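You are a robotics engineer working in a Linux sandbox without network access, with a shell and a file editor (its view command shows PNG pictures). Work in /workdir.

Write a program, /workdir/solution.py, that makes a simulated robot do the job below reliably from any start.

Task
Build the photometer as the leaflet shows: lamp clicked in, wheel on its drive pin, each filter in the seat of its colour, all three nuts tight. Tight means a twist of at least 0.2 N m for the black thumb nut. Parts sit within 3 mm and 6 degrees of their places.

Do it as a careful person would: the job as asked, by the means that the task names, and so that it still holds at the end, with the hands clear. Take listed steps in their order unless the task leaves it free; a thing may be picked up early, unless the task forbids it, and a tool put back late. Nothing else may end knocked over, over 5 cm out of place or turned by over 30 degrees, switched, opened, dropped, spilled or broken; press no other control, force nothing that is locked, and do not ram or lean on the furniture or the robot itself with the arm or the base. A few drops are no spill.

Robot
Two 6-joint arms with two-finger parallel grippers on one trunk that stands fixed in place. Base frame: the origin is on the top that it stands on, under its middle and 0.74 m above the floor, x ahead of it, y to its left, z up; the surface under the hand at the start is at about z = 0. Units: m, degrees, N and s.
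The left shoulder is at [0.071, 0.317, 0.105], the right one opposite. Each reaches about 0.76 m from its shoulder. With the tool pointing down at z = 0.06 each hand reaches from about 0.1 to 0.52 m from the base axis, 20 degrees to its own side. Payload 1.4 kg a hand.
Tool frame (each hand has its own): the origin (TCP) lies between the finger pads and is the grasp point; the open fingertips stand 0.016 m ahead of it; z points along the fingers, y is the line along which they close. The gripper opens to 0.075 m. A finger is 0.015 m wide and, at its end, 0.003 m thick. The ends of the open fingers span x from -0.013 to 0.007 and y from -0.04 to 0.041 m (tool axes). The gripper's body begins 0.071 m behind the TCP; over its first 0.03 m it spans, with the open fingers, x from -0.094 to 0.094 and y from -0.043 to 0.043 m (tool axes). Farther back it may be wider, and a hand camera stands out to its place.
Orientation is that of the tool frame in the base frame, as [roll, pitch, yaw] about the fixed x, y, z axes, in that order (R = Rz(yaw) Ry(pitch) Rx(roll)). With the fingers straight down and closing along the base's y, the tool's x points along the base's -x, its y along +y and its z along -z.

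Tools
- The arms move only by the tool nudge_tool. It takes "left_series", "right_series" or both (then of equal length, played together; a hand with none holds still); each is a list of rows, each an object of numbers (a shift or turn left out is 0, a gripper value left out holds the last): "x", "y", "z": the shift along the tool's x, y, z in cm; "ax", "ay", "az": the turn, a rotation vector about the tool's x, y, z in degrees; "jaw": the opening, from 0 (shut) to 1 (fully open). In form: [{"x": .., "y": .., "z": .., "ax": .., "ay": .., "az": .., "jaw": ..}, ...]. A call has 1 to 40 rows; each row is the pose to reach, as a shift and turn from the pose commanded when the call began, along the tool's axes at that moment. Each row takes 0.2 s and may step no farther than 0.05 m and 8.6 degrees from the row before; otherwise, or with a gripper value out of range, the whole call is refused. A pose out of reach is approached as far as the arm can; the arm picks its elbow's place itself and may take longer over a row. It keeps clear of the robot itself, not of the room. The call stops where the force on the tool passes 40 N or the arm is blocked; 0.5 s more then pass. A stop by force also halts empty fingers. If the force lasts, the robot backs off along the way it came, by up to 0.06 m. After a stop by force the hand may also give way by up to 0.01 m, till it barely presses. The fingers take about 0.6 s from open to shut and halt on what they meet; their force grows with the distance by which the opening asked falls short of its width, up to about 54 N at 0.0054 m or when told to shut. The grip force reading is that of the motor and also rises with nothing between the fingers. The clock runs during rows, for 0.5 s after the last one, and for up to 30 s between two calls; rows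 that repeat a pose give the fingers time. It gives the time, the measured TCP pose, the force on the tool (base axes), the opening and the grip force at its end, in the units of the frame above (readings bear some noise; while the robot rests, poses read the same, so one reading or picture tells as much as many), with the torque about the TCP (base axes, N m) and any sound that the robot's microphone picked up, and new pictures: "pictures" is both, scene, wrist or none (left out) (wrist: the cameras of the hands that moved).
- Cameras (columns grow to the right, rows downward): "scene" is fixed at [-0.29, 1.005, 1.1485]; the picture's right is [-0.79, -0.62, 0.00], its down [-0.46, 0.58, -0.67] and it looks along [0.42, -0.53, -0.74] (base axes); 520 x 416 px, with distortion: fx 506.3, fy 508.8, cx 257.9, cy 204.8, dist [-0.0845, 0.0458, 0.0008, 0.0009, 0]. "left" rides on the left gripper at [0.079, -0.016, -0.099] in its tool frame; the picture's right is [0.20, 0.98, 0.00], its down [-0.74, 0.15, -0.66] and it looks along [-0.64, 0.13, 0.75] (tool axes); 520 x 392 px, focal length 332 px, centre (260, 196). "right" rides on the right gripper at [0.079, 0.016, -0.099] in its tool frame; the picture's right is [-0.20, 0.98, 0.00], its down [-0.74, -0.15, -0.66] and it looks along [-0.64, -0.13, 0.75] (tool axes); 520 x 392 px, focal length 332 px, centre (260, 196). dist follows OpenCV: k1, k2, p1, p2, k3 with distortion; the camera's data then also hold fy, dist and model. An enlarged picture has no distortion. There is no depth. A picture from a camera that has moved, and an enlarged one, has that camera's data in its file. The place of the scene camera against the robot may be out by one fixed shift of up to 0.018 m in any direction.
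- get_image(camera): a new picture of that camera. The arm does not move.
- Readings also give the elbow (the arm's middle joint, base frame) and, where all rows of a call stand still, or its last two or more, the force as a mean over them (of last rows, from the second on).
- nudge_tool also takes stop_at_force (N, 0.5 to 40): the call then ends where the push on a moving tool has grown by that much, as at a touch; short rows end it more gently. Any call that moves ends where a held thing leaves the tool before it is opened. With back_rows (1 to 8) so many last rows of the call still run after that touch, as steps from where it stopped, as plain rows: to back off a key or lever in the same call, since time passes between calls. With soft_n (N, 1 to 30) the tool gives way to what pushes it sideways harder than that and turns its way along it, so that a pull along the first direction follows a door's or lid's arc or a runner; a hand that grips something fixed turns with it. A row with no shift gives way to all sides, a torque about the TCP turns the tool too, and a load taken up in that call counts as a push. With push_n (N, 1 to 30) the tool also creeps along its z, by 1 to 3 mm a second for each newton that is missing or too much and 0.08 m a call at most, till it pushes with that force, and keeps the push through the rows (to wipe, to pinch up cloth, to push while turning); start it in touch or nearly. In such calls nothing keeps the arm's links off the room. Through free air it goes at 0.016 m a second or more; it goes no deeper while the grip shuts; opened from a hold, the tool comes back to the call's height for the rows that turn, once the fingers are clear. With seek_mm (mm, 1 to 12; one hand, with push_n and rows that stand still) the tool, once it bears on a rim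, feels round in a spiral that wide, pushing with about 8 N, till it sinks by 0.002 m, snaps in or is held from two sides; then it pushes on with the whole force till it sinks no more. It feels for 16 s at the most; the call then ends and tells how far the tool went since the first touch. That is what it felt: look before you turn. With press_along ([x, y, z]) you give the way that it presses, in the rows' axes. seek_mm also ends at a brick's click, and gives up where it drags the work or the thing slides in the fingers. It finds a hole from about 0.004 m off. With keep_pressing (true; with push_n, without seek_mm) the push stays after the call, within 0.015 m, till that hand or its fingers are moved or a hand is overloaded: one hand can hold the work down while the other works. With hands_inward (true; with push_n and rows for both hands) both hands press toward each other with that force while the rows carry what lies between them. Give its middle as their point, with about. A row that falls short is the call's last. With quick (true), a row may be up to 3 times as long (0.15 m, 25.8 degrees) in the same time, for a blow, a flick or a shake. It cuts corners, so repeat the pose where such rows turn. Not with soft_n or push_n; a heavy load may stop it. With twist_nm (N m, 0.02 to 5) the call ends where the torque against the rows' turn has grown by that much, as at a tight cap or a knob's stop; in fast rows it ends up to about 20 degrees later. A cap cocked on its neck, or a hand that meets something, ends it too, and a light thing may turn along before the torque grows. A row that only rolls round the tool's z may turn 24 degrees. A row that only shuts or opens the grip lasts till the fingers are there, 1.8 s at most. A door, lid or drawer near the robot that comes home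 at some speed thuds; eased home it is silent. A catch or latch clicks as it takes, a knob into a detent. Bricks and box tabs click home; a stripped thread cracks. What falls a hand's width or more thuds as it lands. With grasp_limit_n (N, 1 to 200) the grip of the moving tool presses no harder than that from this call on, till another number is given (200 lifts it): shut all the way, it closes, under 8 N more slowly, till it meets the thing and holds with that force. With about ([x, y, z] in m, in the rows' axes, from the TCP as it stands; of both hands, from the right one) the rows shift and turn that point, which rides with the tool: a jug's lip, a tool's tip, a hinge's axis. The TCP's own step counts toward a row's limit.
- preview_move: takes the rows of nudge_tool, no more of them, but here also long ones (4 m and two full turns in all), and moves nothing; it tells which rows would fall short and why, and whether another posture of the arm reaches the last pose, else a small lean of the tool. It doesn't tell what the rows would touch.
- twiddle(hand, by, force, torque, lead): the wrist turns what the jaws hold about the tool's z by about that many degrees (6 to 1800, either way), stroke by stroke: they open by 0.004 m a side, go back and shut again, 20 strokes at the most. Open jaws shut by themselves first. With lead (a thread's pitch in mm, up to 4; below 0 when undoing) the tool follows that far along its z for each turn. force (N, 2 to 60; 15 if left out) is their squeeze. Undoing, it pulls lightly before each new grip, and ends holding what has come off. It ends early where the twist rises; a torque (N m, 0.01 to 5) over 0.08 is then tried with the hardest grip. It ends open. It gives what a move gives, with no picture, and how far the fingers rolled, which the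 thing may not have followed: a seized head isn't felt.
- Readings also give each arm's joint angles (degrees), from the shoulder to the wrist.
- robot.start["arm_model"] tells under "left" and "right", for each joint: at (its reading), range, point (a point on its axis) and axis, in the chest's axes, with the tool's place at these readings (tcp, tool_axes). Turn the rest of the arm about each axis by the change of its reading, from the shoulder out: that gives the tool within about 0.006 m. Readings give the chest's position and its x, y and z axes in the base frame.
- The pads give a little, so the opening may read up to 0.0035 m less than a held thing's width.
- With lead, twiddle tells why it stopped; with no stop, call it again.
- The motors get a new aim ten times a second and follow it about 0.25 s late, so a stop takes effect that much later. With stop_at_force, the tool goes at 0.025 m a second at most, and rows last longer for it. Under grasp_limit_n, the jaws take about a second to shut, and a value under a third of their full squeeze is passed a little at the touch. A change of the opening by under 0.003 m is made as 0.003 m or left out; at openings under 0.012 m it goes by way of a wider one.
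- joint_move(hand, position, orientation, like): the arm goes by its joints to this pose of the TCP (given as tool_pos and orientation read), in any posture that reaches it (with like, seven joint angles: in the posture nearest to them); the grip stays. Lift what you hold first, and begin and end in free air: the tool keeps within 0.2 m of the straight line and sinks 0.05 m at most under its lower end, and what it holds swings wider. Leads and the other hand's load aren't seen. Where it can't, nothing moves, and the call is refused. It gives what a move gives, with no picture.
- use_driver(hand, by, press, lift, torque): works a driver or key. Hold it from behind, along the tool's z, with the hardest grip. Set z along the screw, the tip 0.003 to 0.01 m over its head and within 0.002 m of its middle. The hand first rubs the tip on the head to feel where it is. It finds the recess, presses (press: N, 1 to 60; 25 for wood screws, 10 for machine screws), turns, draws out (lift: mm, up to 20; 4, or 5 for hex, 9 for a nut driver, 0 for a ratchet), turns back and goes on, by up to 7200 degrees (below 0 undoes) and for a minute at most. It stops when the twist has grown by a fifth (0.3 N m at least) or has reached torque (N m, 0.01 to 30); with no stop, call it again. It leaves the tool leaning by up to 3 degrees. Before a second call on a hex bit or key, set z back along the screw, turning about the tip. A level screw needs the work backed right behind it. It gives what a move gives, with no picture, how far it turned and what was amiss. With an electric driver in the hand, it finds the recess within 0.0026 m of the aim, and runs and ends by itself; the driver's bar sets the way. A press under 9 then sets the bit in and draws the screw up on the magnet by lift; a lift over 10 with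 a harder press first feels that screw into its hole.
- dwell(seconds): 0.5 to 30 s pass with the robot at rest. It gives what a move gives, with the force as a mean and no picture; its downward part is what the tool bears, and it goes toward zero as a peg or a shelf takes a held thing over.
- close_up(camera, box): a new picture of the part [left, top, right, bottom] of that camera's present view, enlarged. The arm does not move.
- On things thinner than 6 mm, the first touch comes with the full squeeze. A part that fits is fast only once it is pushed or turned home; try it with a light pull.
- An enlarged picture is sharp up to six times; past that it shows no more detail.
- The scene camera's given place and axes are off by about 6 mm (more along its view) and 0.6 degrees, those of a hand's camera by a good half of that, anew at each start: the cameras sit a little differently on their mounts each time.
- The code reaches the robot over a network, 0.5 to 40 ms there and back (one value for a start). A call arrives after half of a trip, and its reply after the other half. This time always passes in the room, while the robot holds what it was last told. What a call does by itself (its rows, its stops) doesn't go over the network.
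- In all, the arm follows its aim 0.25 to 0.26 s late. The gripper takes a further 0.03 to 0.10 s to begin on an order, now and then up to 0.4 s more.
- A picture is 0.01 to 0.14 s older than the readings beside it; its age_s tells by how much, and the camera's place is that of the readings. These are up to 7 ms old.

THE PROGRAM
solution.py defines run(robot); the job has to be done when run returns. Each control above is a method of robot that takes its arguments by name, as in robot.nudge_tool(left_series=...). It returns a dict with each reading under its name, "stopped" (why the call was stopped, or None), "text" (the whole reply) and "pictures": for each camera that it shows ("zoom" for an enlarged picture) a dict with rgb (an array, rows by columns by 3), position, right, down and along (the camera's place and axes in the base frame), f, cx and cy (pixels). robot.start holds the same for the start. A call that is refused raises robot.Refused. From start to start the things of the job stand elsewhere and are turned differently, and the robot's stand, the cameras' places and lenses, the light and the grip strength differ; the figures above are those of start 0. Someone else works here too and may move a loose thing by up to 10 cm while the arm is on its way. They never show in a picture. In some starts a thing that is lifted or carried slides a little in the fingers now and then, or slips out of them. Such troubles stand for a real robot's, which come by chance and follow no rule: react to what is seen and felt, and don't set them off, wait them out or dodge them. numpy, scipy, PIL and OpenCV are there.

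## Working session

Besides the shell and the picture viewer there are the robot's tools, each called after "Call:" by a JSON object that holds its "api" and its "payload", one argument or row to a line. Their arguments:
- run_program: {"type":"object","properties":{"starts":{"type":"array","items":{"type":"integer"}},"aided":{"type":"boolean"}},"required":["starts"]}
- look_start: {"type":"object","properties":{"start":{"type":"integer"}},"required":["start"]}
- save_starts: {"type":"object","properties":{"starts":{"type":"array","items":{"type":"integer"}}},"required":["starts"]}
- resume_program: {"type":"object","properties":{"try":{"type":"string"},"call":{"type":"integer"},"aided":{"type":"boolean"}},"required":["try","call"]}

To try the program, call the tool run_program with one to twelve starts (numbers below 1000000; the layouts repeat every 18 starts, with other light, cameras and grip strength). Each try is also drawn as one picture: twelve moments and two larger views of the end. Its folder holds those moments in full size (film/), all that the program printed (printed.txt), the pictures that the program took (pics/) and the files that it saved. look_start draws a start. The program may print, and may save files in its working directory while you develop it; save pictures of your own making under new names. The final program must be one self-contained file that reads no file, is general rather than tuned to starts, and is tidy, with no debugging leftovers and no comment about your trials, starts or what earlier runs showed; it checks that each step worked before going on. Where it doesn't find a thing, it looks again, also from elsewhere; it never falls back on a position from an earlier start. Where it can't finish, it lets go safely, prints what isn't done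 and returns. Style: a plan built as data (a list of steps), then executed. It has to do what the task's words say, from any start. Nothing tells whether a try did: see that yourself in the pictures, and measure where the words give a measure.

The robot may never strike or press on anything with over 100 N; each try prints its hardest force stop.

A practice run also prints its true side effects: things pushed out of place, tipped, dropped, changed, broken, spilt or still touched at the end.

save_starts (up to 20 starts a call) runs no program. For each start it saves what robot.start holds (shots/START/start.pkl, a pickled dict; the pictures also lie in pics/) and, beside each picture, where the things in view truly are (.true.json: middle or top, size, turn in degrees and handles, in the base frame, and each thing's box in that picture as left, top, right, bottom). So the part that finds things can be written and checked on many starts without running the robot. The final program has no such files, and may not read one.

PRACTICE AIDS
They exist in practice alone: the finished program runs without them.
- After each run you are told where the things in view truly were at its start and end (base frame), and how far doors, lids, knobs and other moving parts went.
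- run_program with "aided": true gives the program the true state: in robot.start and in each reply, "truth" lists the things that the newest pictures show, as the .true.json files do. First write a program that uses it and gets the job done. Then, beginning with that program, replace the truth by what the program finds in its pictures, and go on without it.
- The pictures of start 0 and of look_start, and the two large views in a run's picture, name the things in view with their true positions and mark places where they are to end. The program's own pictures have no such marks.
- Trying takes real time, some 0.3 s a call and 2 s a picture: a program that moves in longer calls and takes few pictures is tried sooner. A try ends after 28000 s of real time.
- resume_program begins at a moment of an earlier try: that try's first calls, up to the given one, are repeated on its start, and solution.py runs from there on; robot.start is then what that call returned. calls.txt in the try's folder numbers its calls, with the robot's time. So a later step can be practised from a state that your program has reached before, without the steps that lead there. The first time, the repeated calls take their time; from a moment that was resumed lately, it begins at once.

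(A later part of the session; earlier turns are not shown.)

```bash
cd /workdir/dev/src; cat 30_vision.py 35_finding.py
```

```text
# -------------------------------------------------------------------- vision

def sample(image, pixels):
    pixels = pixels.astype(np.float32)
    return cv2.remap(image, pixels[..., 0], pixels[..., 1], cv2.INTER_LINEAR)


def edge_field(image, floor):
    """Edges as vectors at twice their angle: long where an edge is clear, whatever its sign."""
    gx, gy = cv2.Sobel(image, -1, 1, 0, scale=1 / 8), cv2.Sobel(image, -1, 0, 1, scale=1 / 8)
    xx, yy, xy = (cv2.transform(a * b, np.ones((1, 3))) for a, b in ((gx, gx), (gy, gy), (gx, gy)))
    return np.dstack([xx - yy, 2 * xy]) / (xx + yy + floor ** 2)[..., None]


class Picture:
    """One picture with its lens, the camera's pose and the hand that shows in it."""

    def __init__(self, data, eye, hand=None, grey=None):
        self.data, self.grey, self.colour_maps = data, grey, {}
        self.rgb = cv2.GaussianBlur(data["rgb"].astype(np.float32), (0, 0), 0.8)
        self.focal, self.centre = data["f"], np.array([data["cx"], data["cy"]]) - 0.5
        self.size = np.array(self.rgb.shape[1::-1])
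        self.eye, self.hand = eye, hand

    @cached_property
    def grain(self):
        """The slope of brightness that noise alone gives."""
        return max(0.5, float(np.median(norm(cv2.Sobel(self.rgb, -1, 1, 0, scale=1 / 8)[::3, ::3], axis=2))))

    @cached_property
    def edges(self):
        return edge_field(self.rgb, 3 * self.grain)

    @cached_property
    def hsv(self):
        return cv2.split(cv2.cvtColor(self.rgb / np.float32(self.grey), cv2.COLOR_RGB2HSV))

    @cached_property
    def clear(self):
        """1 where the hand leaves the view free."""
        u, v = np.meshgrid(*((np.arange(0, size, 4) + 1.5 - at) / self.focal for size, at in zip(self.size, self.centre)))
        view = inv(self.hand[1]) @ self.eye
        far = carried(view, 1000 * np.c_[u.ravel(), v.ravel(), np.ones(u.size)])
        free = ~self.hand[0].hides(far, view[:3, 3], 1).reshape(u.shape)
        return cv2.resize(free.astype(np.float32), tuple(self.size))

    def colour_map(self, colour):
        """For each pixel, from 0 to 1, how well it fits the colour."""
        if colour not in self.colour_maps:
            hue, saturation, brightness = self.hsv
            ranges = COLOURS[colour]
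            hue = wrapped(hue - np.float32(np.mean(ranges[0])), 360) + np.float32(np.mean(ranges[0]))
            outside = [np.maximum(np.maximum(low - value, value - high), 0) / softness for value, (low, high), softness
                       in zip((hue, saturation, brightness), ranges, (3, 0.08, 0.15))]
            self.colour_maps[colour] = np.exp(-sum(each ** 2 for each in outside)) * self.clear
        return self.colour_maps[colour]

    def likeness(self, kind, poses):
        """For each pose, from 0 to 1, how well the picture has the colours of a thing that stands there."""
        shares = []
        for colour, points in kind.patches:
            pixels = self.project(carried(poses, points))
            found, seen = sample(self.colour_map(colour), pixels), sample(self.clear, pixels)
            shares.append((found.mean(1) + 0.03) / (seen.mean(1) + 0.1))
        return np.prod(shares, 0) ** (1 / len(shares))

    @cached_property
    def plan(self):
        return Plan(self)

    def sees(self, points):
        """Which far points are in the frame and beside the hand."""
        return sample(self.clear, self.project(points)[None])[0] > 0.5

    def project(self, points):
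        local = carried(inv(self.eye), points)
        return self.centre + self.focal * local[..., :2] / np.maximum(local[..., 2:], 1)

    def shows(self, points, others=(), margin=2.0):
        """Which points are in the frame and hidden neither by the hand nor by other (shape, pose) pairs."""
        pixels = self.project(points)
        seen = ((pixels > 3) & (pixels < self.size - 4)).all(1)
        for shape, pose, grown in [(*other, 0.5) for other in others] + ([(*self.hand, margin)] if self.hand else []):
            back = inv(pose)
            seen &= ~shape.hides(carried(back, points), (back @ self.eye)[:3, 3], grown)
        return seen


class Outline:
    """A shape's visible edge points in one picture, and how they move with the shape."""

    def __init__(self, picture, shape, pose, others, margin):
        self.picture = picture
        points, directions = shape.outline((inv(pose) @ picture.eye)[:3, 3])
        seen = picture.shows(carried(pose, points), others, margin)
        points, directions = points[seen], directions[seen]
        view = inv(picture.eye) @ pose
        local = carried(view, points)
        self.pixels = picture.project(carried(pose, points))
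        self.scale = picture.focal / local[:, 2]
        lens = np.zeros((len(points), 2, 3))
        lens[:, 0, 0] = lens[:, 1, 1] = 1
        lens[:, :, 2] = -local[:, :2] / local[:, 2:]
        by_shift = self.scale[:, None, None] * lens @ view[:3, :3]
        self.motion = np.concatenate([by_shift, np.cross(points[:, None], by_shift)], 2)
        along = np.einsum("nij,nj->ni", by_shift, directions)
        self.along = along / norm(along, axis=1, keepdims=True)
        self.across = self.along[:, ::-1] * [-1, 1]

    def agreement(self, twists, blur):
        """How well the picture's edges follow the outline after each of the twists."""
        edges = cv2.GaussianBlur(self.picture.edges, (0, 0), blur) if blur else self.picture.edges
        found = sample(edges, self.pixels + np.tensordot(twists, self.motion, (1, 2)))
        x, y = self.across.T
        return (found * np.c_[x * x - y * y, 2 * x * y]).sum(2).mean(1)

    def misses(self, reach):
        """How far across the outline the likeliest edge lies, in pixels, and how clear it is."""
        steps = np.arange(-reach - 1.5, reach + 1.6, 0.5)
        grid = self.pixels[:, None] + steps[:, None] * self.across[:, None]
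        profile = sum(sample(self.picture.rgb, grid + k * self.along[:, None]) for k in (-1.5, 0, 1.5))
        slope = norm(profile[:, 4:] - profile[:, :-4], axis=2) / 6
        before, here, after = slope[:, :-2], slope[:, 1:-1], slope[:, 2:]
        merit = np.sqrt(here) * (here >= after) * (here > before) * np.exp(-1.4 * (steps[3:-3] / reach) ** 2)
        best = np.arange(len(merit)), merit.argmax(1)
        before, here, after = before[best], here[best], after[best]
        miss = steps[3:-3][best[1]] + 0.25 * (before - after) / np.minimum(before - 2 * here + after, -1e-6)
        return miss, (merit[best] > 0) * here ** 2 / (here ** 2 + (3 * self.picture.grain) ** 2)


@dataclass
class Fit:
    pose: np.ndarray
    quality: float = 0.0  # from 0 for no likeness to 1 for every edge in place
    count: int = 0  # edge points in view
    certainty: np.ndarray = None  # inverse covariance of a twist of the pose, from the pictures alone

    def good(self, quality=0.3, count=25):
        return self.quality > quality and self.count >= count


def slack(shifts, turns, frame=np.eye(4)):
    """The twists by which a guess may be off: millimetres along and degrees about the axes of a frame."""
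    axes = frame[:3, :3]
    twists = np.block([[axes, np.cross(frame[:3, 3], axes.T).T], [np.zeros((3, 3)), axes]])
    return twists * np.r_[np.broadcast_to(shifts, 3), np.broadcast_to(turns, 3) * DEG]


def search(outline, spread):
    """The twist, within about twice the spread, that lays the outline best on the picture's edges."""
    random = np.random.default_rng(0)
    motion = outline.motion @ spread
    squares, axes = np.linalg.eigh(np.einsum("nij,nik->jk", motion, motion) / len(motion))
    seeds, width = np.zeros((1, 6)), 1.5 * np.sqrt(squares[-1])
    while width > 1:
        steps = random.normal(size=(1200, 6)) / np.sqrt(0.7 + squares / width ** 2) @ axes.T
        tries = np.vstack([seeds, seeds[random.integers(len(seeds), size=len(steps))] + steps])
        merit = outline.agreement(tries @ spread.T, max(0.8, width / 4)) * np.exp(-0.01 * (tries ** 2).sum(1))
        seeds, width = tries[np.argsort(-merit)[:15]], 0.65 * width
    return spread @ seeds[0]


def fit(shape, guess, spread, pictures, others=(), margin=2.0):
    """Lays a shape on the pictures' edges, from a guess and the slack that it has."""
    def outlines(pose):
        every = [Outline(picture, shape, pose, others, margin) for picture in pictures]
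        return [outline for outline in every if len(outline.pixels) >= 8]

    first = outlines(guess)
    if not first:
        return Fit(guess)
    pose, certainty = guess @ twisted(search(first[0], spread)), None
    for reach in (5, 4, 4, 3, 3, 2, 2, 2):
        rows, misses = [np.zeros((0, 6))], [[]]
        for outline in outlines(pose):
            miss, clear = outline.misses(reach)
            noise = np.hypot(0.5, 0.15 * outline.scale)
            weight = np.sqrt(clear / (1 + (miss / np.maximum(noise, reach - 2.0)) ** 2)) / noise
            rows.append(weight[:, None] * np.einsum("ni,nij->nj", outline.across, outline.motion))
            misses.append(weight * miss)
        rows, prior = np.vstack(rows), inv(spread @ spread.T)
        certainty = rows.T @ rows
        pull = rows.T @ np.concatenate(misses) - prior @ twist_of(inv(guess) @ pose)
        pose = pose @ twisted(np.linalg.solve(certainty + prior, pull))
    last = outlines(pose)
    counts = [len(outline.pixels) for outline in last]
    quality = np.dot([outline.agreement(np.zeros((1, 6)), 0)[0] for outline in last], counts) / max(1, sum(counts))
    return Fit(pose, quality, sum(counts), certainty)


def ring_scores(edges, radius):
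    """For each pixel, how well the edges round it make a circle of that radius."""
    y, x = np.mgrid[-int(radius) - 2:int(radius) + 3, -int(radius) - 2:int(radius) + 3] + 1e-6
    band = np.exp(-((np.hypot(x, y) - radius) / max(0.7, 0.03 * radius)) ** 2)
    band /= band.sum() * (x * x + y * y)
    return cv2.filter2D(edges[0], -1, band * (x * x - y * y)) + cv2.filter2D(edges[1], -1, band * 2 * x * y)


class Plan:
    """A picture redrawn as if the camera looked straight down, so that level circles are round."""

    def __init__(self, picture):
        self.picture = picture
        focal, (cx, cy) = picture.focal, picture.centre
        lens = np.array([[focal, 0, cx], [0, focal, cy], [0, 0, 1]]) @ picture.eye[:3, :3].T
        corners = np.array([(u, v, 1) for u in (0, picture.size[0]) for v in (0, picture.size[1])]) @ inv(lens).T
        corners = focal * np.clip(corners[:, :2] / np.maximum(-corners[:, 2:], 1e-3), -1.5, 1.5)
        self.origin = corners.min(0)
        size = np.maximum(corners.max(0) - self.origin, 8).astype(int)
        warp = lens @ [[1, 0, self.origin[0]], [0, 1, self.origin[1]], [0, 0, -focal]]
        image = cv2.warpPerspective(picture.rgb, warp, tuple(size), flags=cv2.INTER_LINEAR | cv2.WARP_INVERSE_MAP)
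        self.edges, self.known = cv2.split(edge_field(image, 3 * picture.grain)), {}

    def circles(self, rings, floor):
        """Places (x, y, score) where such rings show on a thing that stands at the floor's height."""
        key = tuple(rings), floor
            eye, focal = self.picture.eye[:3, 3], self.picture.focal
            depth = max(eye[2] - floor - rings[0][1], 40)
            scores = sum(ring_scores(self.edges, radius * focal / depth) for radius, _ in rings) / len(rings)
            v, u = np.nonzero((scores >= cv2.dilate(scores, np.ones((7, 7)))) & (scores > 0.2))
            best = np.argsort(-scores[v, u])[:40]
            self.known[key] = np.c_[eye[:2] + (np.c_[u, v] + self.origin) * depth / focal, scores[v, u]][best]


    def spots(self, kind, floor):
        """The likeliest poses of such a thing, best first, each with a score from 0 to 1."""
        circles = self.circles(kind.rings, floor)
        if not len(circles):
            return []
        yaws = np.arange(0, kind.period + 1e-9, 3 * DEG)
        poses = shift(circles[:, :1], circles[:, 1:2], floor) @ turn(2, yaws) @ shift(*-np.array(kind.ring_at))
        likeness = self.picture.likeness(kind, poses.reshape(-1, 4, 4)).reshape(len(circles), -1)
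        scores, best = likeness.max(1) * circles[:, 2], likeness.argmax(1)
        return [(scores[i], poses[i, best[i]]) for i in np.argsort(-scores)[:6] if likeness[i, best[i]] > 0.35]


def table_grey(pictures):
    """The colour that a camera gives to the grey table."""
    pixels = np.vstack([picture.rgb[:250:4, ::4].reshape(-1, 3) for picture in pictures])
    pixels = pixels[(pixels.min(1) > np.maximum(60, 0.7 * pixels.max(1))) & (pixels.max(1) < 240)]
    return np.median(pixels / pixels.mean(1, keepdims=True), 0) * np.median(pixels.mean(1))


def sightings(kind, picture, floor=2.0, wanted=lambda pose: True):
    """(score, fit) for each spot in the picture that looks like such a thing, best first."""
    found = []
    for score, pose in picture.plan.spots(kind, floor):
        if score > 0.25 and wanted(pose):
            laid = fit(kind.shape, pose, slack((2, 2, 3), (1, 1, 3)), [picture])
            standing = np.exp(-((laid.pose[2, 3] - floor) / 12) ** 2)
            found.append((laid.quality * picture.likeness(kind, laid.pose[None])[0] * standing, laid))
    return sorted(found, key=lambda each: -each[0])


def on_table(pose):
    return -50 < pose[0, 3] < 720 and abs(pose[1, 3]) < 900


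def votes(kind, pictures, floor):
    """(score, thing) for each place where the pictures agree on such a thing."""
    seen = [[(score, laid.pose) for score, laid in sightings(kind, picture, floor, on_table)] for picture in pictures]
    top = circle(kind.rings[0][0], kind.rings[0][1], 6, kind.ring_at)
    result = []
    for _, pose in sum(seen, []):
        scores, weights, poses = [], [], []
        for picture, each in zip(pictures, seen):
            away = norm(picture.eye[:3, 3] - pose[:3, 3])
            near = [(score, other) for score, other in each if norm(other[:2, 3] - pose[:2, 3]) < 4 + away / 60]
            if near or picture.sees(carried(pose, top)).all():
                score, other = near[0] if near else (0, pose)
                scores.append(score), weights.append(min(2, (450 / away) ** 4)), poses.append(other)
        merit = np.multiply(scores, weights)
        agreed = levelled(poses[merit.argmax()])
        agreed[:3, 3] = np.average([other[:3, 3] for other in poses], 0, merit + 1e-6)
        result.append((0.75 * merit.sum() / (sum(weights) + 0.3) + 0.25 * max(scores), Thing(kind, agreed)))
    return result


def find_things(kinds, pictures, known, floor=2.0):
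    """The best match for each of the kinds, where no other thing stands."""
    candidates = [vote for kind in dict.fromkeys(kinds) for vote in votes(kind, pictures, floor) if vote[0] > 0.35]
    missing, found = list(kinds), []
    for score, thing in sorted(candidates, key=lambda vote: -vote[0] - bool(vote[1].kind.period)):
        foot = thing.place + [0, 0, 1.0]
        if thing.kind in missing and all(other.distance(foot[None])[0] > 4 for other in known + found):
            missing.remove(thing.kind)
            found.append(thing)
    return found


def find_base(picture, guess=None):
    """The base's fit in a picture whose camera may be some degrees off, or None."""
    guesses = [pose for _, pose in picture.plan.spots(BASE, 0)[:2] if on_table(pose)] if guess is None else [guess]
    for pose in guesses:
        laid = fit(BASE.shape, pose, slack((3, 3, 10) if guess is None else 10, 2), [picture], margin=5)
        if laid.good(0.6, 150):
            return fit(BASE.shape, laid.pose, slack(3, 2), [picture], margin=5)
    return None
```

```bash
cd /workdir/dev/src; cat 40_arm.py 45_moves.py
```

```text
# ---------------------------------------------------------------------- arms

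JOINT_LOW = np.array([-140, -85, 24, -88, -85, -118]) * DEG
JOINT_HIGH = np.array([140, 115, 172, 88, 85, 118]) * DEG
FULL_OPENING = 75.0


class Chain:
    """The arm as a turntable, three parallel joints and a wrist that swings and rolls."""

    def __init__(self, model, chest):
        points, axes = 1000 * (np.array(model["point"]) + chest), np.array(model["axis"])
        wrist = points[5] + axes[5] * np.dot(points[6] - points[5], axes[5])
        forearm = points[4] - points[3]
        self.axis = points[0, :2]
        self.shoulder = norm((points[1] - points[0])[:2]), points[1, 2]
        self.links = norm([points[3] - points[1], forearm, wrist - points[4]], axis=1)
        self.bend = (model["at"][1] + model["at"][3]) * DEG - np.arctan2(norm(forearm[:2]), forearm[2])
        self.tip = np.array(model["tool_axes"]) @ (1000 * (np.array(model["tcp"]) + chest) - wrist)

    def pitches(self, joints):
        return np.cumsum(joints[..., 1:4], -1) - [0, self.bend, 0]

    def pose(self, joints):
        pitch = self.pitches(joints)
        wrist = shift(self.shoulder[0] + np.sin(pitch) @ self.links, 0, self.shoulder[1] + np.cos(pitch) @ self.links)
        return (shift(*self.axis) @ turn(2, joints[..., 0]) @ wrist @ turn(1, pitch[..., 2])
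                @ turn(0, joints[..., 4]) @ turn(2, joints[..., 5]) @ shift(*self.tip))

    def joints(self, pose):
        """Joint angles for the pose(s); out of reach, the elbow comes out straight."""
        upper, fore, hand = self.links
        wrist = (pose @ shift(*-self.tip))[..., :3, 3] - [*self.axis, self.shoulder[1]]
        bearing = np.arctan2(wrist[..., 1], wrist[..., 0])
        local = turn(2, -bearing) @ pose
        pitch = np.arctan2(local[..., 0, 2], local[..., 2, 2]) % (2 * np.pi)
        out = norm(wrist[..., :2], axis=-1) - self.shoulder[0] - hand * np.sin(pitch)
        up = wrist[..., 2] - hand * np.cos(pitch)
        elbow = np.arccos(np.clip((out ** 2 + up ** 2 - upper ** 2 - fore ** 2) / (2 * upper * fore), -1, 1))
        lean = np.arctan2(out, up) - np.arctan2(fore * np.sin(elbow), upper + fore * np.cos(elbow))
        return np.stack([bearing, lean, elbow + self.bend, pitch - lean - elbow - self.bend,
                         -np.arcsin(np.clip(local[..., 1, 2], -1, 1)),
                         np.arctan2(local[..., 1, 0], local[..., 1, 1])], -1)



def pose_read(reply, side):
    pose = shift(*np.multiply(reply[side + "_tool_pos"], 1000))
    pose[:3, :3] = Rotation.from_euler("xyz", reply[side + "_orientation"], degrees=True).as_matrix()
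    return pose


def camera_read(data):
    pose = shift(*np.multiply(data["position"], 1000))
    pose[:3, :3] = Rotation.from_matrix(np.c_[data["right"], data["down"], data["along"]]).as_matrix()
    return pose


class Calibration:
    """Where an arm's tool and camera truly are: its stand, its joints' zeros and its camera all sit a little off."""
    SPREAD = np.array([(3, 3, 3, DEG, DEG, DEG),
                       (0.3 * DEG, DEG, 1.5 * DEG, 3 * DEG, 3 * DEG, 3 * DEG),
                       (2.5, 2.5, 3, 0.35 * DEG, 0.35 * DEG, 0.35 * DEG)])

    def __init__(self, start, side):
        self.chain = Chain(start["arm_model"][side], start["chest position"])
        self.given_camera = inv(pose_read(start, side)) @ camera_read(start["pictures"][side])
        self.base_views, self.finger_view = [], None
        self.set(np.zeros(18))

    def set(self, errors):
        self.errors = errors
        stand, self.zeros, camera = errors.reshape(3, 6) * self.SPREAD
        self.stand = shift(*self.chain.axis) @ twisted(stand) @ shift(*-self.chain.axis)
        self.camera = self.given_camera @ twisted(camera)

    def tool(self, joints):
        return self.stand @ self.chain.pose(joints + self.zeros)

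    def joints(self, tool):
        return self.chain.joints(inv(self.stand) @ tool) - self.zeros

    @staticmethod
    def weights(found, shift_noise, turn_noise):
        """Turns the twist by which a fitted pose is missed into a multiple of its noise."""
        noise = np.diag(np.repeat([shift_noise, turn_noise * DEG], 3) ** 2)
        return inv(np.linalg.cholesky(noise + 9 * inv(found.certainty + 1e-3 * np.eye(6))))

    def add_fingers(self, pictures):
        """The fingers are the one dark thing that stays in place while the hand moves."""
        bright = dict(pictures[0].data, rgb=np.sort([picture.data["rgb"] for picture in pictures], 0)[-2])
        found = fit(open_fingers(), np.eye(4), slack(3, 0.5), [Picture(bright, self.given_camera)])
        if found.good(0.6):
            self.finger_view = inv(self.given_camera) @ found.pose, self.weights(found, 0.2, 0.2)
        return self.finger_view is not None

    def add_base(self, joints, eye, found):
        self.base_views.append((joints, inv(eye) @ found.pose, self.weights(found, 0.6, 0.15)))

    def misfit(self, base):
        """How badly the views so far agree with the errors as they are set, and with the base at that pose."""
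        misses = [np.zeros(0)]
        if self.finger_view:
            misses.append(self.finger_view[1] @ twist_of(self.camera @ self.finger_view[0]))
        if self.base_views:
            joints, seen, weights = map(np.array, zip(*self.base_views))
            twists = twist_of(inv(base) @ self.tool(joints) @ self.camera @ seen)
            misses.append(np.einsum("nij,nj->ni", weights, twists).ravel())
        misses = np.concatenate(misses)
        return np.r_[self.errors, misses / (1 + (misses / 3) ** 2) ** 0.25]


def calibrate(calibrations, base):
    """Solves for all arms' errors together with the pose of the base, which it returns."""
    def misfit(values):
        for calibration, errors in zip(calibrations, values[3:].reshape(-1, 18)):
            calibration.set(errors)
        return np.concatenate([calibration.misfit(placed(values)) for calibration in calibrations])

    def placed(values):
        return base @ shift(*values[:2]) @ turn(2, values[2] * DEG)

    best = least_squares(misfit, np.r_[0, 0, 0, np.ravel([each.errors for each in calibrations])], method="lm",
                         x_scale=1.0, xtol=1e-4, ftol=1e-5).x
    misfit(best)
    return placed(best)


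class Trouble(Exception):
    """Something went wrong that another attempt may mend."""


def clearance(points, things):
    """For each row of points, how far each point is from the table and the things, up to 40."""
    gaps = np.minimum(points[..., 2], 40)
    for thing in things:
        offset = points - thing.place
        near = (offset[..., 2] < thing.kind.height + 40) & (norm(offset[..., :2], axis=-1) < thing.kind.radius + 40)
        if near.any():
            gaps[near] = np.minimum(gaps[near], thing.distance(points[near]))
    return gaps


def joint_room(joints):
    """How far the joint that is nearest to a limit is from it."""
    return np.minimum(joints - JOINT_LOW, JOINT_HIGH - joints).min(-1)


class Arm:
    """One arm: its moves between true poses, its fingers and its camera."""
    TUCKED = np.array([-10, 75, 80, 0]) * DEG  # the four middle joints with the hand high up

    def __init__(self, robot, side):
        self.robot, self.side, self.reply = robot, side, robot.start
        self.calibration = Calibration(robot.start, side)
        self.chain = self.calibration.chain
        self.aim = pose_read(self.reply, side)  # what the last order comes to in free air, as it would be read
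        self.grey = None
        self.held = None  # a thing with its pose in the tool's frame

    @property
    def joints(self):
        return self.chain.joints(pose_read(self.reply, self.side))

    @property
    def tool(self):
        return self.calibration.tool(self.joints)

    @property
    def opening(self):
        return 1000 * self.reply[self.side + "_opening"]

    def posture(self, *degrees):
        """Joint angles, given for the right arm and mirrored for the left."""
        return np.multiply(degrees, DEG) * ([-1, 1, 1, 1, -1, -1] if self.side == "left" else 1)

    def play(self, joints, opening=None, touching=False, **options):
        """Runs one row for each set of joint angles.

        In free air the rows start from where the arm is, which takes up its lag; in touch, from the last order.
        """
        poses = self.chain.pose(np.array(joints))
        origin = self.aim if touching else pose_read(self.reply, self.side)
        for first in range(0, len(poses), 40):
            twists = twist_of(inv(origin) @ poses[first:first + 40]) / [10, 10, 10, DEG, DEG, DEG]
            rows = [dict(zip(("x", "y", "z", "ax", "ay", "az"), row)) for row in twists.tolist()]
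            if opening is not None:
                for row, width in zip(rows, np.broadcast_to(opening, len(poses))[first:]):
                    row["jaw"] = float(np.clip(width / FULL_OPENING, 0, 1))
            self.reply = self.robot.nudge_tool(**{self.side + "_series": rows}, **options)
            origin = self.aim = poses[first:first + 40][-1]
            if self.reply["stopped"]:
                self.aim = pose_read(self.reply, self.side)
                return False
        return True

    def between(self, start, end, stride=45):
        """Joint angles from the start to the end, in steps that a row may take."""
        probe = self.chain.pose(np.linspace(start, end, 13))
        steps = twist_of(inv(probe[:-1]) @ probe[1:])
        count = 12 * max(norm(steps[:, :3], axis=1).max() / stride, norm(steps[:, 3:], axis=1).max() / (8.2 * DEG))
        return list(np.linspace(start, end, int(count) + 2)[1:])

    def line(self, start, end, stride):
        """Joint angles that take the tool along a straight line."""
        twist = twist_of(inv(start) @ end)
        count = int(max(norm(twist[:3]) / stride, norm(twist[3:]) / (6 * DEG))) + 1
        return self.calibration.joints(np.array([start @ twisted(twist * (i + 1) / count) for i in range(count)]))

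    def move(self, goal, stride=12, opening=None):
        """A short straight move through free air."""
        joints = self.line(self.tool, goal, stride)
        if joint_room(joints).min() < -2 * DEG:
            raise Trouble("a pose is out of reach")
        if not self.play([*joints, joints[-1]], opening):
            raise Trouble(f"a move was stopped: {self.reply['stopped']}")

    def settle(self, goal, tolerance=0.8, point=(0, 0, 12), tries=5):
        """Moves, and corrects for the lag, till a point that rides with the tool is where the goal has it."""
        for _ in range(tries):
            self.move(goal)
            miss = twist_of(inv(goal @ shift(*point)) @ self.tool @ shift(*point))
            if norm(miss[:3]) < tolerance and norm(miss[3:]) < 1.2 * DEG:
                break
        return norm(miss[:3])

    def rest(self):
        """Waits till the joints have stopped creeping."""
        for _ in range(4):
            before = self.joints
            self.reply = self.robot.dwell(seconds=0.5)
            if abs(self.joints - before).max() < 0.15 * DEG:
                break

    def set_fingers(self, opening, **options):
        self.play([self.joints], opening, **options)

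    def gaps(self, tools, things, opening, with_held=True):
        """For each tool pose, the least room round the hand beyond what its errors ask for."""
        points = hand_points(opening, self.side)
        if self.held and with_held:
            points = np.vstack([points, carried(self.held.pose, self.held.kind.shape.edges[::3, 0])])
        return (clearance(carried(tools, points), things) - 0.06 * norm(points - [0, 0, 12], axis=1)).min(-1)

    def raised(self, tool, height):
        """Joint angles for the tool that much higher, leaning outward as little as the wrist allows."""
        place = tool[:3, 3]
        frame = shift(*place) @ turn(2, np.arctan2(*(place[:2] - self.chain.axis)[::-1]))
        joints = self.calibration.joints(shift(z=height) @ frame @ turn(1, -np.arange(0, 50, 2) * DEG) @ inv(frame) @ tool)
        return np.clip(joints[np.minimum(joint_room(joints), DEG).argmax()], JOINT_LOW, JOINT_HIGH)

    def travel(self, goal, things, opening=None):
        """Goes to these joint angles by the lowest way that keeps clear of the things."""
        ends, ways = (self.joints, goal), []
        width = max(self.opening, opening or 0)
        tools = self.calibration.tool(np.array(ends))
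        wanted = min(15, self.gaps(tools, things, width).min() - 1)
        for height, tuck, unroll in ((0, 0, 0), (30, 0, 0), (60, 0, 0), (40, 0.3, 0), (60, 0.6, 0), (60, 1, 0), (60, 1, 1)):
            up = np.array([self.raised(tool, height) for tool in tools])
            high = up + np.c_[[0, 0], tuck * (self.TUCKED - up[:, 1:5]), -unroll * up[:, 5]]
            corners = [ends[0], *([up[0]] * (height > 0)), *(list(high) * (tuck > 0)), *([up[1]] * (height > 0)), goal]
            dense = sum((self.between(a, b, 10) for a, b in zip(corners, corners[1:])), [])
            ways.append((self.gaps(self.calibration.tool(np.array(dense)), things, width).min(), corners))
            if ways[-1][0] >= wanted:
                break
        gap, corners = max(ways, key=lambda way: way[0])
        if gap < min(0, wanted):
            raise Trouble("no way is clear")
        stride = 30 if self.held else 45
        rows = sum((self.between(a, b, stride) + [b] for a, b in zip(corners, corners[1:])), [])
        if not self.play(rows + [goal], opening):
            raise Trouble(f"a move was stopped: {self.reply['stopped']}")

    def picture(self, data, joints=None, opening=None):
        tool = self.tool if joints is None else self.calibration.tool(joints)
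        hand = hand_shape(self.opening if opening is None else opening)
        return Picture(data, tool @ self.calibration.camera, (hand, tool), self.grey)

    def look(self):
        return self.picture(self.robot.get_image(camera=self.side)["pictures"][self.side])

    def close_up(self, points):
        """An enlarged picture of the part of the view that holds the points."""
        view = self.picture(self.robot.start["pictures"][self.side])
        pixels = view.project(points)
        half = max(44, *(np.ptp(pixels, axis=0) / 2 + 12) * (1, 4 / 3)) * np.array([1, 0.75])
        half = np.minimum(half, view.size / 2 - 1)
        middle = np.clip((pixels.min(0) + pixels.max(0)) / 2, half, view.size - half)
        box = np.r_[middle - half, middle + half].astype(int).tolist()
        return self.picture(self.robot.close_up(camera=self.side, box=box)["pictures"]["zoom"])

    def viewpoints(self, point, things, count):
        """Joint angles, as unlike each other as may be, from which the camera sees the point above the fingers."""
        bearing = np.arctan2(*(point[:2] - self.chain.axis)[::-1]) / DEG
        low, high = (bearing - 40, -25, 40, 40, -25, -112), (bearing + 40, 60, 140, 84, 25, 112)
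        joints = np.random.default_rng(0).uniform(low, high, (30000, 6)) * DEG
        tools = self.calibration.tool(joints)
        sight = carried(inv(tools @ self.calibration.camera), point[None])[:, 0]
        across, down, away = sight[:, 0] / sight[:, 2], sight[:, 1] / sight[:, 2], sight[:, 2]
        fine = ((away > 0) & (abs(across) < 0.3) & (abs(down + 0.3) < 0.13) & (joint_room(joints) > 3 * DEG)
                & (tools[:, 2, 3] > 150) & (tools[:, 0, 3] < 420) & (tools[:, 2, 2] < -0.8))
        near = np.flatnonzero(fine)[np.argsort(away[fine])[:150]]
        joints = joints[near[self.gaps(tools[near], things, FULL_OPENING) > 25]] if len(near) else joints[:0]
        chosen = list(joints[:1])
        while 0 < len(chosen) < min(count, len(joints)):
            unlike = norm((joints[:, None] - chosen) * (2, 1, 1, 1, 2, 1), axis=2).min(1)
            chosen.append(joints[unlike.argmax()])
        return sorted(chosen, key=lambda each: each[5])
```

```bash
cd /workdir/dev/src; cat 50_plan.py 60_builder.py
```

```text
# ------------------------------------------------------------------ the plan

@dataclass(eq=False)
class Step:
    """One part and where it goes."""
    kind: Kind
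    guide: Kind  # the piece of the photometer on which its place lies
    at: tuple  # where its foot comes to lie on the guide
    travel: float  # how far it slides down from the first touch
    fastening: str = "rest"  # or "click" or "screw"


PLAN = [
    Step(PLUG, BASE, (*STUD, 32), 6, "click"),
    Step(DIFFUSER, BASE, (*STUD, 36), 12),
    Step(WHEEL, BASE, (*SPINDLE, 56), 32),
    Step(NUT, WHEEL, (0, 0, 20), 12, "screw"),
    *[Step(FILTERS[colour], WHEEL, (*at, 4), 5) for colour, at in SEATS.items()],
    *[Step(SPACER, BASE, (*at, 32), 68) for at in POSTS],
    Step(BRIDGE, BASE, (*STUD, 80), 20),
    *[Step(NUT, BASE, (*at, 88), 12, "screw") for at in POSTS],
    Step(VIAL, BRIDGE, (0, 0, 8), 16),
    Step(HOOD, BRIDGE, (0, 0, 8), 53),
]


# --------------------------------------------------------------------- grips

TILTS = np.arange(-40, 41, 5) * DEG  # about the line along which the fingers close; above zero the camera sinks
HEADINGS = np.arange(0, 360, 10) * DEG
STROKE = 35 * DEG  # how far the hand turns a nut to either side of its heading
PLAY = 8  # room between each finger and a part that it is about to take


def grip_poses(kind):
    """The tool in the frame of a standing part that it holds, for each tilt and heading."""
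    poses = turn(0, np.pi) @ turn(1, TILTS) @ shift(z=-12)
    lowest = carried(poses, np.array([(-5, 0, 16.3), (6.3, 0, 16.3)]))[..., 2].min(1)
    return turn(2, HEADINGS) @ (shift(z=kind.grip[1] - lowest) @ poses)[:, None]


def effort(arm, pose, kind, lift, opening, things, stroke=0.0):
    """For each tilt and heading, how awkward it is to hold the part at the pose and up to the lift above it."""
    grips = grip_poses(kind)
    moves = [shift(z=height) @ pose @ turn(2, angle) for height, angle in
             [(0, 0), (lift / 2, 0), (lift, 0)] + [(z, a) for z in (0, 12) for a in (-stroke, stroke) if stroke]]
    tools = np.stack([move @ grips for move in moves], 2)
    room = joint_room(arm.calibration.joints(tools)).min(2) / DEG
    cost, able = np.full(room.shape, np.inf), room > 1.5
    if able.any():
        gap = arm.gaps(tools[able], things, opening, with_held=False).min(1)
        reach = carried(tools[able][:, 0], hand_points(opening, arm.side)[::4])[..., 0].max(1)
        beyond = np.maximum(reach - max(480, pose[0, 3] + 20), 0)
        cost[able] = np.where(gap > 0.5, 4 / room[able] + 6 / (np.maximum(gap, 0) + 1) + beyond / 25, np.inf)
    return cost


@dataclass
class Carry:
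    """How one arm takes a part from where it stands to where it goes."""
    arm: Arm
    grip: np.ndarray  # the tool in the part's frame
    spin: float  # the turn about its own axis that the part gets beyond that of its place
    cost: float


def best_carry(arm, kind, taking, putting):
    """The easiest carry, given the effort at both ends."""
    apart = HEADINGS[None] - HEADINGS[:, None]
    allowed = abs(wrapped(apart, kind.period)) < DEG if kind.period else np.ones(apart.shape, bool)
    cost = (taking[:, :, None] + putting[:, None, :] + np.where(allowed, 0, np.inf)
            + (TILTS[:, None, None] / (20 * DEG)) ** 2)
    tilt, first, second = np.unravel_index(cost.argmin(), cost.shape)
    return Carry(arm, grip_poses(kind)[tilt, first], apart[first, second], cost.min())


# --------------------------------------------------------------- the builder

PARKED = (-50, -10, 75, 85, 0, 110)  # joint angles of the right arm, in degrees
SURVEY = ([(bearing, -10, 75, 85, 0, 110) for bearing in (-50, -20, 10, 40)]
          + [(bearing, -15, 85, 85, 10, -110) for bearing in (55, 20, -15, -50)])
GAP = 14  # how far over its first touch a part is lined up


class Builder:
    """Knows where everything is, and carries out the steps."""

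    def __init__(self, robot):
        self.arms = [Arm(robot, side) for side in ("left", "right")]
        self.fixed = [Thing(POLE, np.eye(4))] + [Thing(SHOULDER, shift(*arm.chain.axis)) for arm in self.arms]
        self.built, self.loose = [], []

    def room(self, without=None):
        return [thing for thing in self.fixed + self.built + self.loose if thing is not without]

    def piece(self, kind):
        return next(thing for thing in self.built if thing.kind is kind)

    def park(self, arm):
        if abs(arm.joints - arm.posture(*PARKED)).max() > 10 * DEG:
            arm.travel(arm.posture(*PARKED), self.room())

    def take_turn(self, arm):
        for other in self.arms:
            if other is not arm:
                self.park(other)

    # ---- looking round

    def tour(self, arm, stops):
        """(arm, joint angles, picture data) for each stop."""
        self.take_turn(arm)
        shots = []
        for stop in stops:
            arm.travel(stop, self.room(), FULL_OPENING)
            arm.rest()
            shots.append((arm, arm.joints, arm.look().data))
        return shots

    def get_bearings(self):
        """Finds the base, calibrates both arms on it, and finds the loose parts."""
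        for arm in self.arms:
            arm.travel(np.r_[arm.joints[0], arm.TUCKED, 0], self.room())
        shots, base = [], None
        for arm in self.arms:
            own = self.tour(arm, [arm.posture(*stop) for stop in SURVEY])
            shots += own
            arm.grey = table_grey([arm.picture(data) for _, _, data in own])
            pictures = [arm.picture(data, joints) for _, joints, data in own]
            if not arm.calibration.add_fingers(pictures):
                raise Trouble(f"the {arm.side} camera does not show its fingers")
            for (_, joints, _), picture in zip(own, pictures):
                found = find_base(picture)
                if found:
                    arm.calibration.add_base(joints, picture.eye, found)
                    base = shift(*found.pose[:2, 3]) @ turn(2, yaw_of(found.pose))
        if base is None:
            raise Trouble("the base is not in sight")
        self.built = [Thing(BASE, base)]
        self.calibrate()
        for arm in self.arms[::-1]:
            self.take_turn(arm)
            for stop in arm.viewpoints(self.piece(BASE).place + (0, 0, 45), self.room(), 6):
                shots += self.tour(arm, [stop])
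                picture = arm.picture(shots[-1][2])
                found = find_base(picture, self.piece(BASE).pose) or find_base(picture)
                if found:
                    arm.calibration.add_base(arm.joints, picture.eye, found)
                    self.calibrate()
        pictures = [arm.picture(data, joints, FULL_OPENING) for arm, joints, data in shots]
        self.loose = find_things([step.kind for step in PLAN], pictures, self.built + self.fixed)

    def calibrate(self):
        base = self.piece(BASE)
        base.pose = calibrate([arm.calibration for arm in self.arms], base.pose)

    # ---- taking

    def choose(self, step):
        """The loose part for the step and the easiest way to carry it."""
        options = []
        for thing in self.loose:
            if thing.kind is step.kind:
                room, width = self.room(thing), step.kind.grip[0]
                stroke = STROKE * (step.fastening == "screw")
                for arm in self.arms:
                    taking = effort(arm, thing.pose, step.kind, 25, width + 2 * PLAY, room)
                    putting = effort(arm, self.target(step), step.kind, step.travel + GAP, width + PLAY, room, stroke)
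                    options.append((thing, best_carry(arm, step.kind, taking, putting)))
        return min(options, key=lambda option: option[1].cost)

    def target(self, step):
        return self.piece(step.guide).pose @ shift(*step.at)

    def measure(self, arm, thing, error, close):
        """Updates the pose of a standing thing from a picture."""
        picture = arm.close_up(thing.points) if close else arm.look()
        others = [other.solid for other in self.room(thing) if norm(other.place - thing.place) < 150]
        laid = fit(thing.kind.shape, thing.pose, slack((error, error, 2), (0.3, 0.3, error)), [picture], others, 1)
        if not laid.good(0.45) or picture.likeness(thing.kind, laid.pose[None])[0] < 0.35:
            raise Trouble(f"the {thing.kind.name} is not where it was")
        thing.pose = levelled(laid.pose) if thing.kind.period else thing.pose @ shift(*(inv(thing.pose) @ laid.pose)[:3, 3])

    def take(self, thing, carry):
        arm, kind, (width, tips) = carry.arm, thing.kind, thing.kind.grip
        self.take_turn(arm)
        arm.travel(arm.raised(thing.pose @ carry.grip, max(80, kind.height + 25) - tips), self.room(), width + 2 * PLAY)
        arm.rest()
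        self.measure(arm, thing, 6, close=False)
        self.measure(arm, thing, 1.5, close=True)
        arm.move(arm.calibration.tool(arm.raised(thing.pose @ carry.grip, kind.height - tips + 10)))
        arm.move(arm.calibration.tool(arm.raised(thing.pose @ carry.grip, kind.height - tips + 6)))
        self.measure(arm, thing, 1.5, close=True)
        arm.move(shift(z=4) @ thing.pose @ carry.grip, 6)
        arm.settle(thing.pose @ carry.grip)
        arm.set_fingers(0, grasp_limit_n=40)
        if abs(arm.opening - width + 1.5) > 3.5:
            raise Trouble(f"the fingers did not get the {kind.name}")
        held = inv(arm.tool) @ thing.pose
        held[1, 3] = 0
        arm.held = Thing(kind, held)
        self.loose.remove(thing)
        arm.move(shift(z=25) @ arm.tool, 8)

    # ---- putting

    def line_up(self, arm, step, spin, error):
        """Looks at the held part and at the guide, and returns the part's place as this arm sees it."""
        guide, held = self.piece(step.guide), arm.held
        part = Thing(held.kind, arm.tool @ held.pose)
        entry = Thing(held.kind, shift(z=step.travel) @ self.target(step))
        wide, close = arm.look(), arm.close_up(np.vstack([part.points, entry.points]))
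        pads = inv(held.pose) @ shift(z=10)
        laid = fit(part.kind.shape, part.pose, slack((error, 0.5, error), (0.7, 2 * error, 1), pads), [close], (), 0.7)
        if not laid.good(0.35):
            raise Trouble(f"the {part.kind.name} is not seen in the hand")
        part.pose = laid.pose if part.kind.period else laid.pose @ turn(2, -twist_of(inv(part.pose) @ laid.pose)[5])
        held.pose = inv(arm.tool) @ part.pose
        others = [thing.solid for thing in self.built if thing is not guide] + [part.solid]
        seen = fit(guide.kind.shape, guide.pose, slack(1.5, (0.3, 0.3, 0.5), shift(*step.at)), [wide, close], others, 1.5)
        if not seen.good(0.35):
            raise Trouble(f"the {guide.kind.name} is not seen")
        return seen.pose @ shift(*step.at) @ turn(2, spin)

    def bring(self, step, carry):
        """Holds the part just over its place, and returns that place."""
        arm = carry.arm
        place = self.target(step) @ turn(2, carry.spin)

        def tool(gap):
            return shift(z=step.travel + gap) @ place @ inv(arm.held.pose)

        arm.travel(arm.raised(tool(GAP), 8), self.room())
        arm.move(tool(GAP))
        place = self.line_up(arm, step, carry.spin, 2)
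        arm.settle(tool(8), 1.5, arm.held.place)
        place = self.line_up(arm, step, carry.spin, 0.7)
        arm.move(tool(5), 4)
        arm.settle(tool(3), 0.6, arm.held.place)
        return place
```

```bash
cd /workdir; ls runs | tail -20; ls runs/013_start18; cat solution.py; tail -40 runs/013_start18/log.txt | cut -c1-260
```

```text
010_start28
010_start29
010_start30
010_start31
010_start32
010_start33
010_start34
010_start35
011_start19
011_start22
011_start26
011_start27
011_start33
012_start19
012_start27
012_start33
013_start18
013_start21
013_start26
014_start18
bearings.pkl
calls.txt
film
film.png
log.txt
ov
pics
printed.txt
solution.py
import sys; sys.path.insert(0,'/workdir/dev')
import lib as M,hooks,pickle,time
from lib import *
def run(robot):
    h='left';out={}
    def rec(o): return np.r_[1000*np.array(o[h+'_tool_pos']),np.array(o[h+'_joint angles'])[[0,1,3,4,5,6]],o[h+'_wrist_force'],o['time_s']]
    go=lambda rows,**k:rec(robot.nudge_tool(left_series=rows,**k))
    go([{'z':-2},{'z':-3}])
    out['zero1']=[go([{}]) for _ in range(14)]
    out['zero5']=[go([{}]*5) for _ in range(10)]
    out['dwell']=[rec(robot.dwell(seconds=.5)) for _ in range(3)]
    out['tiny']=[go([{'z':.01}]) for _ in range(14)]
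    go([{'z':-2}]);go([{'z':.3}])
    out['mm1']=[go([{'z':.1}]) for _ in range(14)]
    go([{'z':-2}]);go([{'z':.3}])
    out['mm1stop']=[go([{'z':.1}],stop_at_force=30) for _ in range(14)]
    out['updown']=[go([{'z':-1},{'z':-1},{'z':-.5},{},{}]) for _ in range(12)]
    out['jaw']=[go([{'jaw':0}]) for _ in range(8)]
    pickle.dump(out,open('noise.pkl','wb'))
#90 168s l travel<take 23 p[355.1  -0.5 101.4] F[-1.9  1.2  0.2] T[-0.05, 0.01, -0.04] o33.8  left joints allow a turn about the tool's z of: [210.0, -30.0]
  fit35 measure lamp plug q0.89 n104 at[345.7   9.7   3.2] d[-2.7  0.8  2.5 -0.  -0.1  0. ]
  fit36 measure lamp plug q0.97 n104 at[345.4   9.3   4.6] d[-0.3 -0.4  1.4  0.  -0.1 -0. ]
#95 172s l move<take 6 p[352.1   3.8  47.6] F[-1.5  2.8  0.2] T[0.0, 0.06, -0.05] o33.8  left joints allow a turn about the tool's z of: [210.0, -30.0]
#96 173s l move<take 2 p[354.9   2.7  43.5] F[-3.9  2.9  0. ] T[-0.06, 0.07, -0.04] o33.8  left joints allow a turn about the tool's z of: [210.0, -30.0]
  fit37 measure lamp plug q0.95 n104 at[345.7   8.8   4.2] d[ 0.4 -0.5 -0.4 -0.  -0.1  0. ]
#98 174s l move<take 4 p[357.    0.4  31.3] F[-1.2  1.2  1.6] T[0.01, 0.08, -0.01] o33.8  left joints allow a turn about the tool's z of: [210.0, -30.0]
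#99 175s l move<settle 2 p[355.8   1.4  24.8] F[-0.7 -0.7  1.9] T[0.01, 0.03, 0.02] o33.8  left joints allow a turn about the tool's z of: [210.0, -30.0]
#100 176s l move<settle 2 p[356.1   2.6  24.6] F[ 1.1 -0.8  1.2] T[0.03, -0.01, 0.02] o33.8  left joints allow a turn about the tool's z of: [210.0, -30.0]
#101 177s l move<settle 2 p[353.6   1.8  22.9] F[ 5.  -3.8 -0.9] T[0.02, 0.02, 0.04] o33.8  left joints allow a turn about the tool's z of: [210.0, -30.0]
#102 178s l move<settle 2 p[354.6   1.8  24.2] F[ 1.9 -1.7 -2.1] T[0.05, 0.02, 0.02] o33.8  left joints allow a turn about the tool's z of: [210.0, -30.0]
#103 179s l move<settle 2 p[354.4   1.3  24.7] F[ 0.8 -0.1 -2.2] T[0.0, -0.03, 0.04] o33.8  left joints allow a turn about the tool's z of: [210.0, -30.0]
#104 180s l set_fingers<take 1 p[356.9  -0.2  27.3] F[ 2.4 -1.5 -0.2] T[0.02, -0.04, 0.04] o16.9 {'grasp_limit_n': 40} left joints allow a turn about the tool's z of: [210.0, -30.0]
#105 182s l move<take 5 p[357.6  -1.7  51.5] F[ 0.9 -1.2 -2.6] T[-0.02, -0.07, 0.04] o16.9  left joints allow a turn about the tool's z of: [210.0, -30.0]
#106 187s l travel<bring 23 p[334.3 173.3  85.8] F[ 0.6 -0.5 -0.8] T[0.03, 0.05, 0.04] o16.9  left joints allow a turn about the tool's z of: [20.0, -220.0]
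#107 188s l move<bring 2 p[337.4 171.1  77.6] F[-1.1  0.1  1.2] T[0.02, 0.06, 0.03] o16.9  left joints allow a turn about the tool's z of: [20.0, -220.0]
  fit38 line_up lamp plug q0.91 n66 at[323.  179.4  55.3] d[-0.  -0.2  2.  -0.7  0.1 -0. ]
  fit39 line_up base q0.88 n369 at[323.2 197.9  -0.1] d[ 0.1 -0.2 -0.1  0.  -0.1  0. ]
#110 189s l move<settle 2 p[338.2 171.7  68.5] F[-0.6 -1.4  1.6] T[0.01, 0.08, 0.04] o16.9  left joints allow a turn about the tool's z of: [20.0, -220.0]
  fit40 line_up lamp plug q0.91 n66 at[323.8 180.1  46.3] d[-0.   0.1  0.1 -0.2 -0.1  0. ]
  fit41 line_up base q0.87 n338 at[323.2 198.3  -0.3] d[ 0.1  0.2 -0.3  0.1 -0.1  0.1]
#113 190s l move<bring 2 p[338.6 173.1  64.5] F[ 2.2 -2.1  1.8] T[0.09, 0.03, 0.06] o16.9  left joints allow a turn about the tool's z of: [20.0, -220.0]
#114 191s l move<settle 2 p[338.  172.2  62.6] F[ 2.2 -2.   0.6] T[0.04, 0.05, -0.02] o16.9  left joints allow a turn about the tool's z of: [20.0, -220.0]
above [-0.3  0.1  8.7  0.  -0.  -0. ]
#115 192s l run<<module> 1 p[336.9 171.4  58.8] F[ 0.9 -1.5  7.9] T[0.01, 0.1, -0.08] o16.9  left joints allow a turn about the tool's z of: [20.0, -220.0]
3 [ 0.8  0.7  4.8  0.  -0.  -0. ]
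#116 193s l run<<module> 1 p[337.1 172.1  57.1] F[-0.6 -1.2 11. ] T[-0.01, 0.15, -0.03] o16.9  left joints allow a turn about the tool's z of: [20.0, -220.0]
0 [ 0.4 -0.   3.1 -0.   0.  -0. ]
#117 193s l run<<module> 1 p[336.9 172.2  55.5] F[-1.6 -2.4 14.3] T[-0.04, 0.2, 0.0] o16.9  left joints allow a turn about the tool's z of: [20.0, -220.0]
-3 [ 0.5 -0.3  1.5 -0.   0.  -0. ]
#118 194s l run<<module> 1 p[336.9 172.3  52.8] F[-0.9 -1.7 16.3] T[0.05, 0.17, -0.03] o16.9  left joints allow a turn about the tool's z of: [20.0, -220.0] heard: snap
-6 [ 0.4 -0.3 -1.2 -0.   0.  -0. ]
#119 195s l run<<module> 1 p[337.2 172.6  51.2] F[-3.3 -2.6 18.5] T[0.01, 0.24, -0.07] o17.1  left joints allow a turn about the tool's z of: [20.0, -220.0]
-9 [ 0.  -0.6 -2.8 -0.   0.  -0. ]
#120 195s l run<<module> 1 p[336.8 172.6  49.3] F[-0.8 -3.6 23.3] T[0.06, 0.37, 0.01] o16.9  left joints allow a turn about the tool's z of: [20.0, -220.0]
-12 [ 0.4 -0.7 -4.7 -0.   0.  -0. ]
#121 196s l run<<module> 1 p[335.3 173.7  47.4] F[-2.7 -2.7 25.2] T[0.06, 0.42, -0.02] o16.9  left joints allow a turn about the tool's z of: [20.0, -220.0]
-15 [ 1.7 -2.1 -6.6 -0.   0.  -0. ]
#122 197s l run<<module> 1 p[334.7 174.1  44.8] F[-3.  -3.6 27.7] T[0.15, 0.52, 0.05] o16.9  left joints allow a turn about the tool's z of: [20.0, -220.0]
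-18 [ 2.3 -2.7 -9.1 -0.   0.  -0. ]
```

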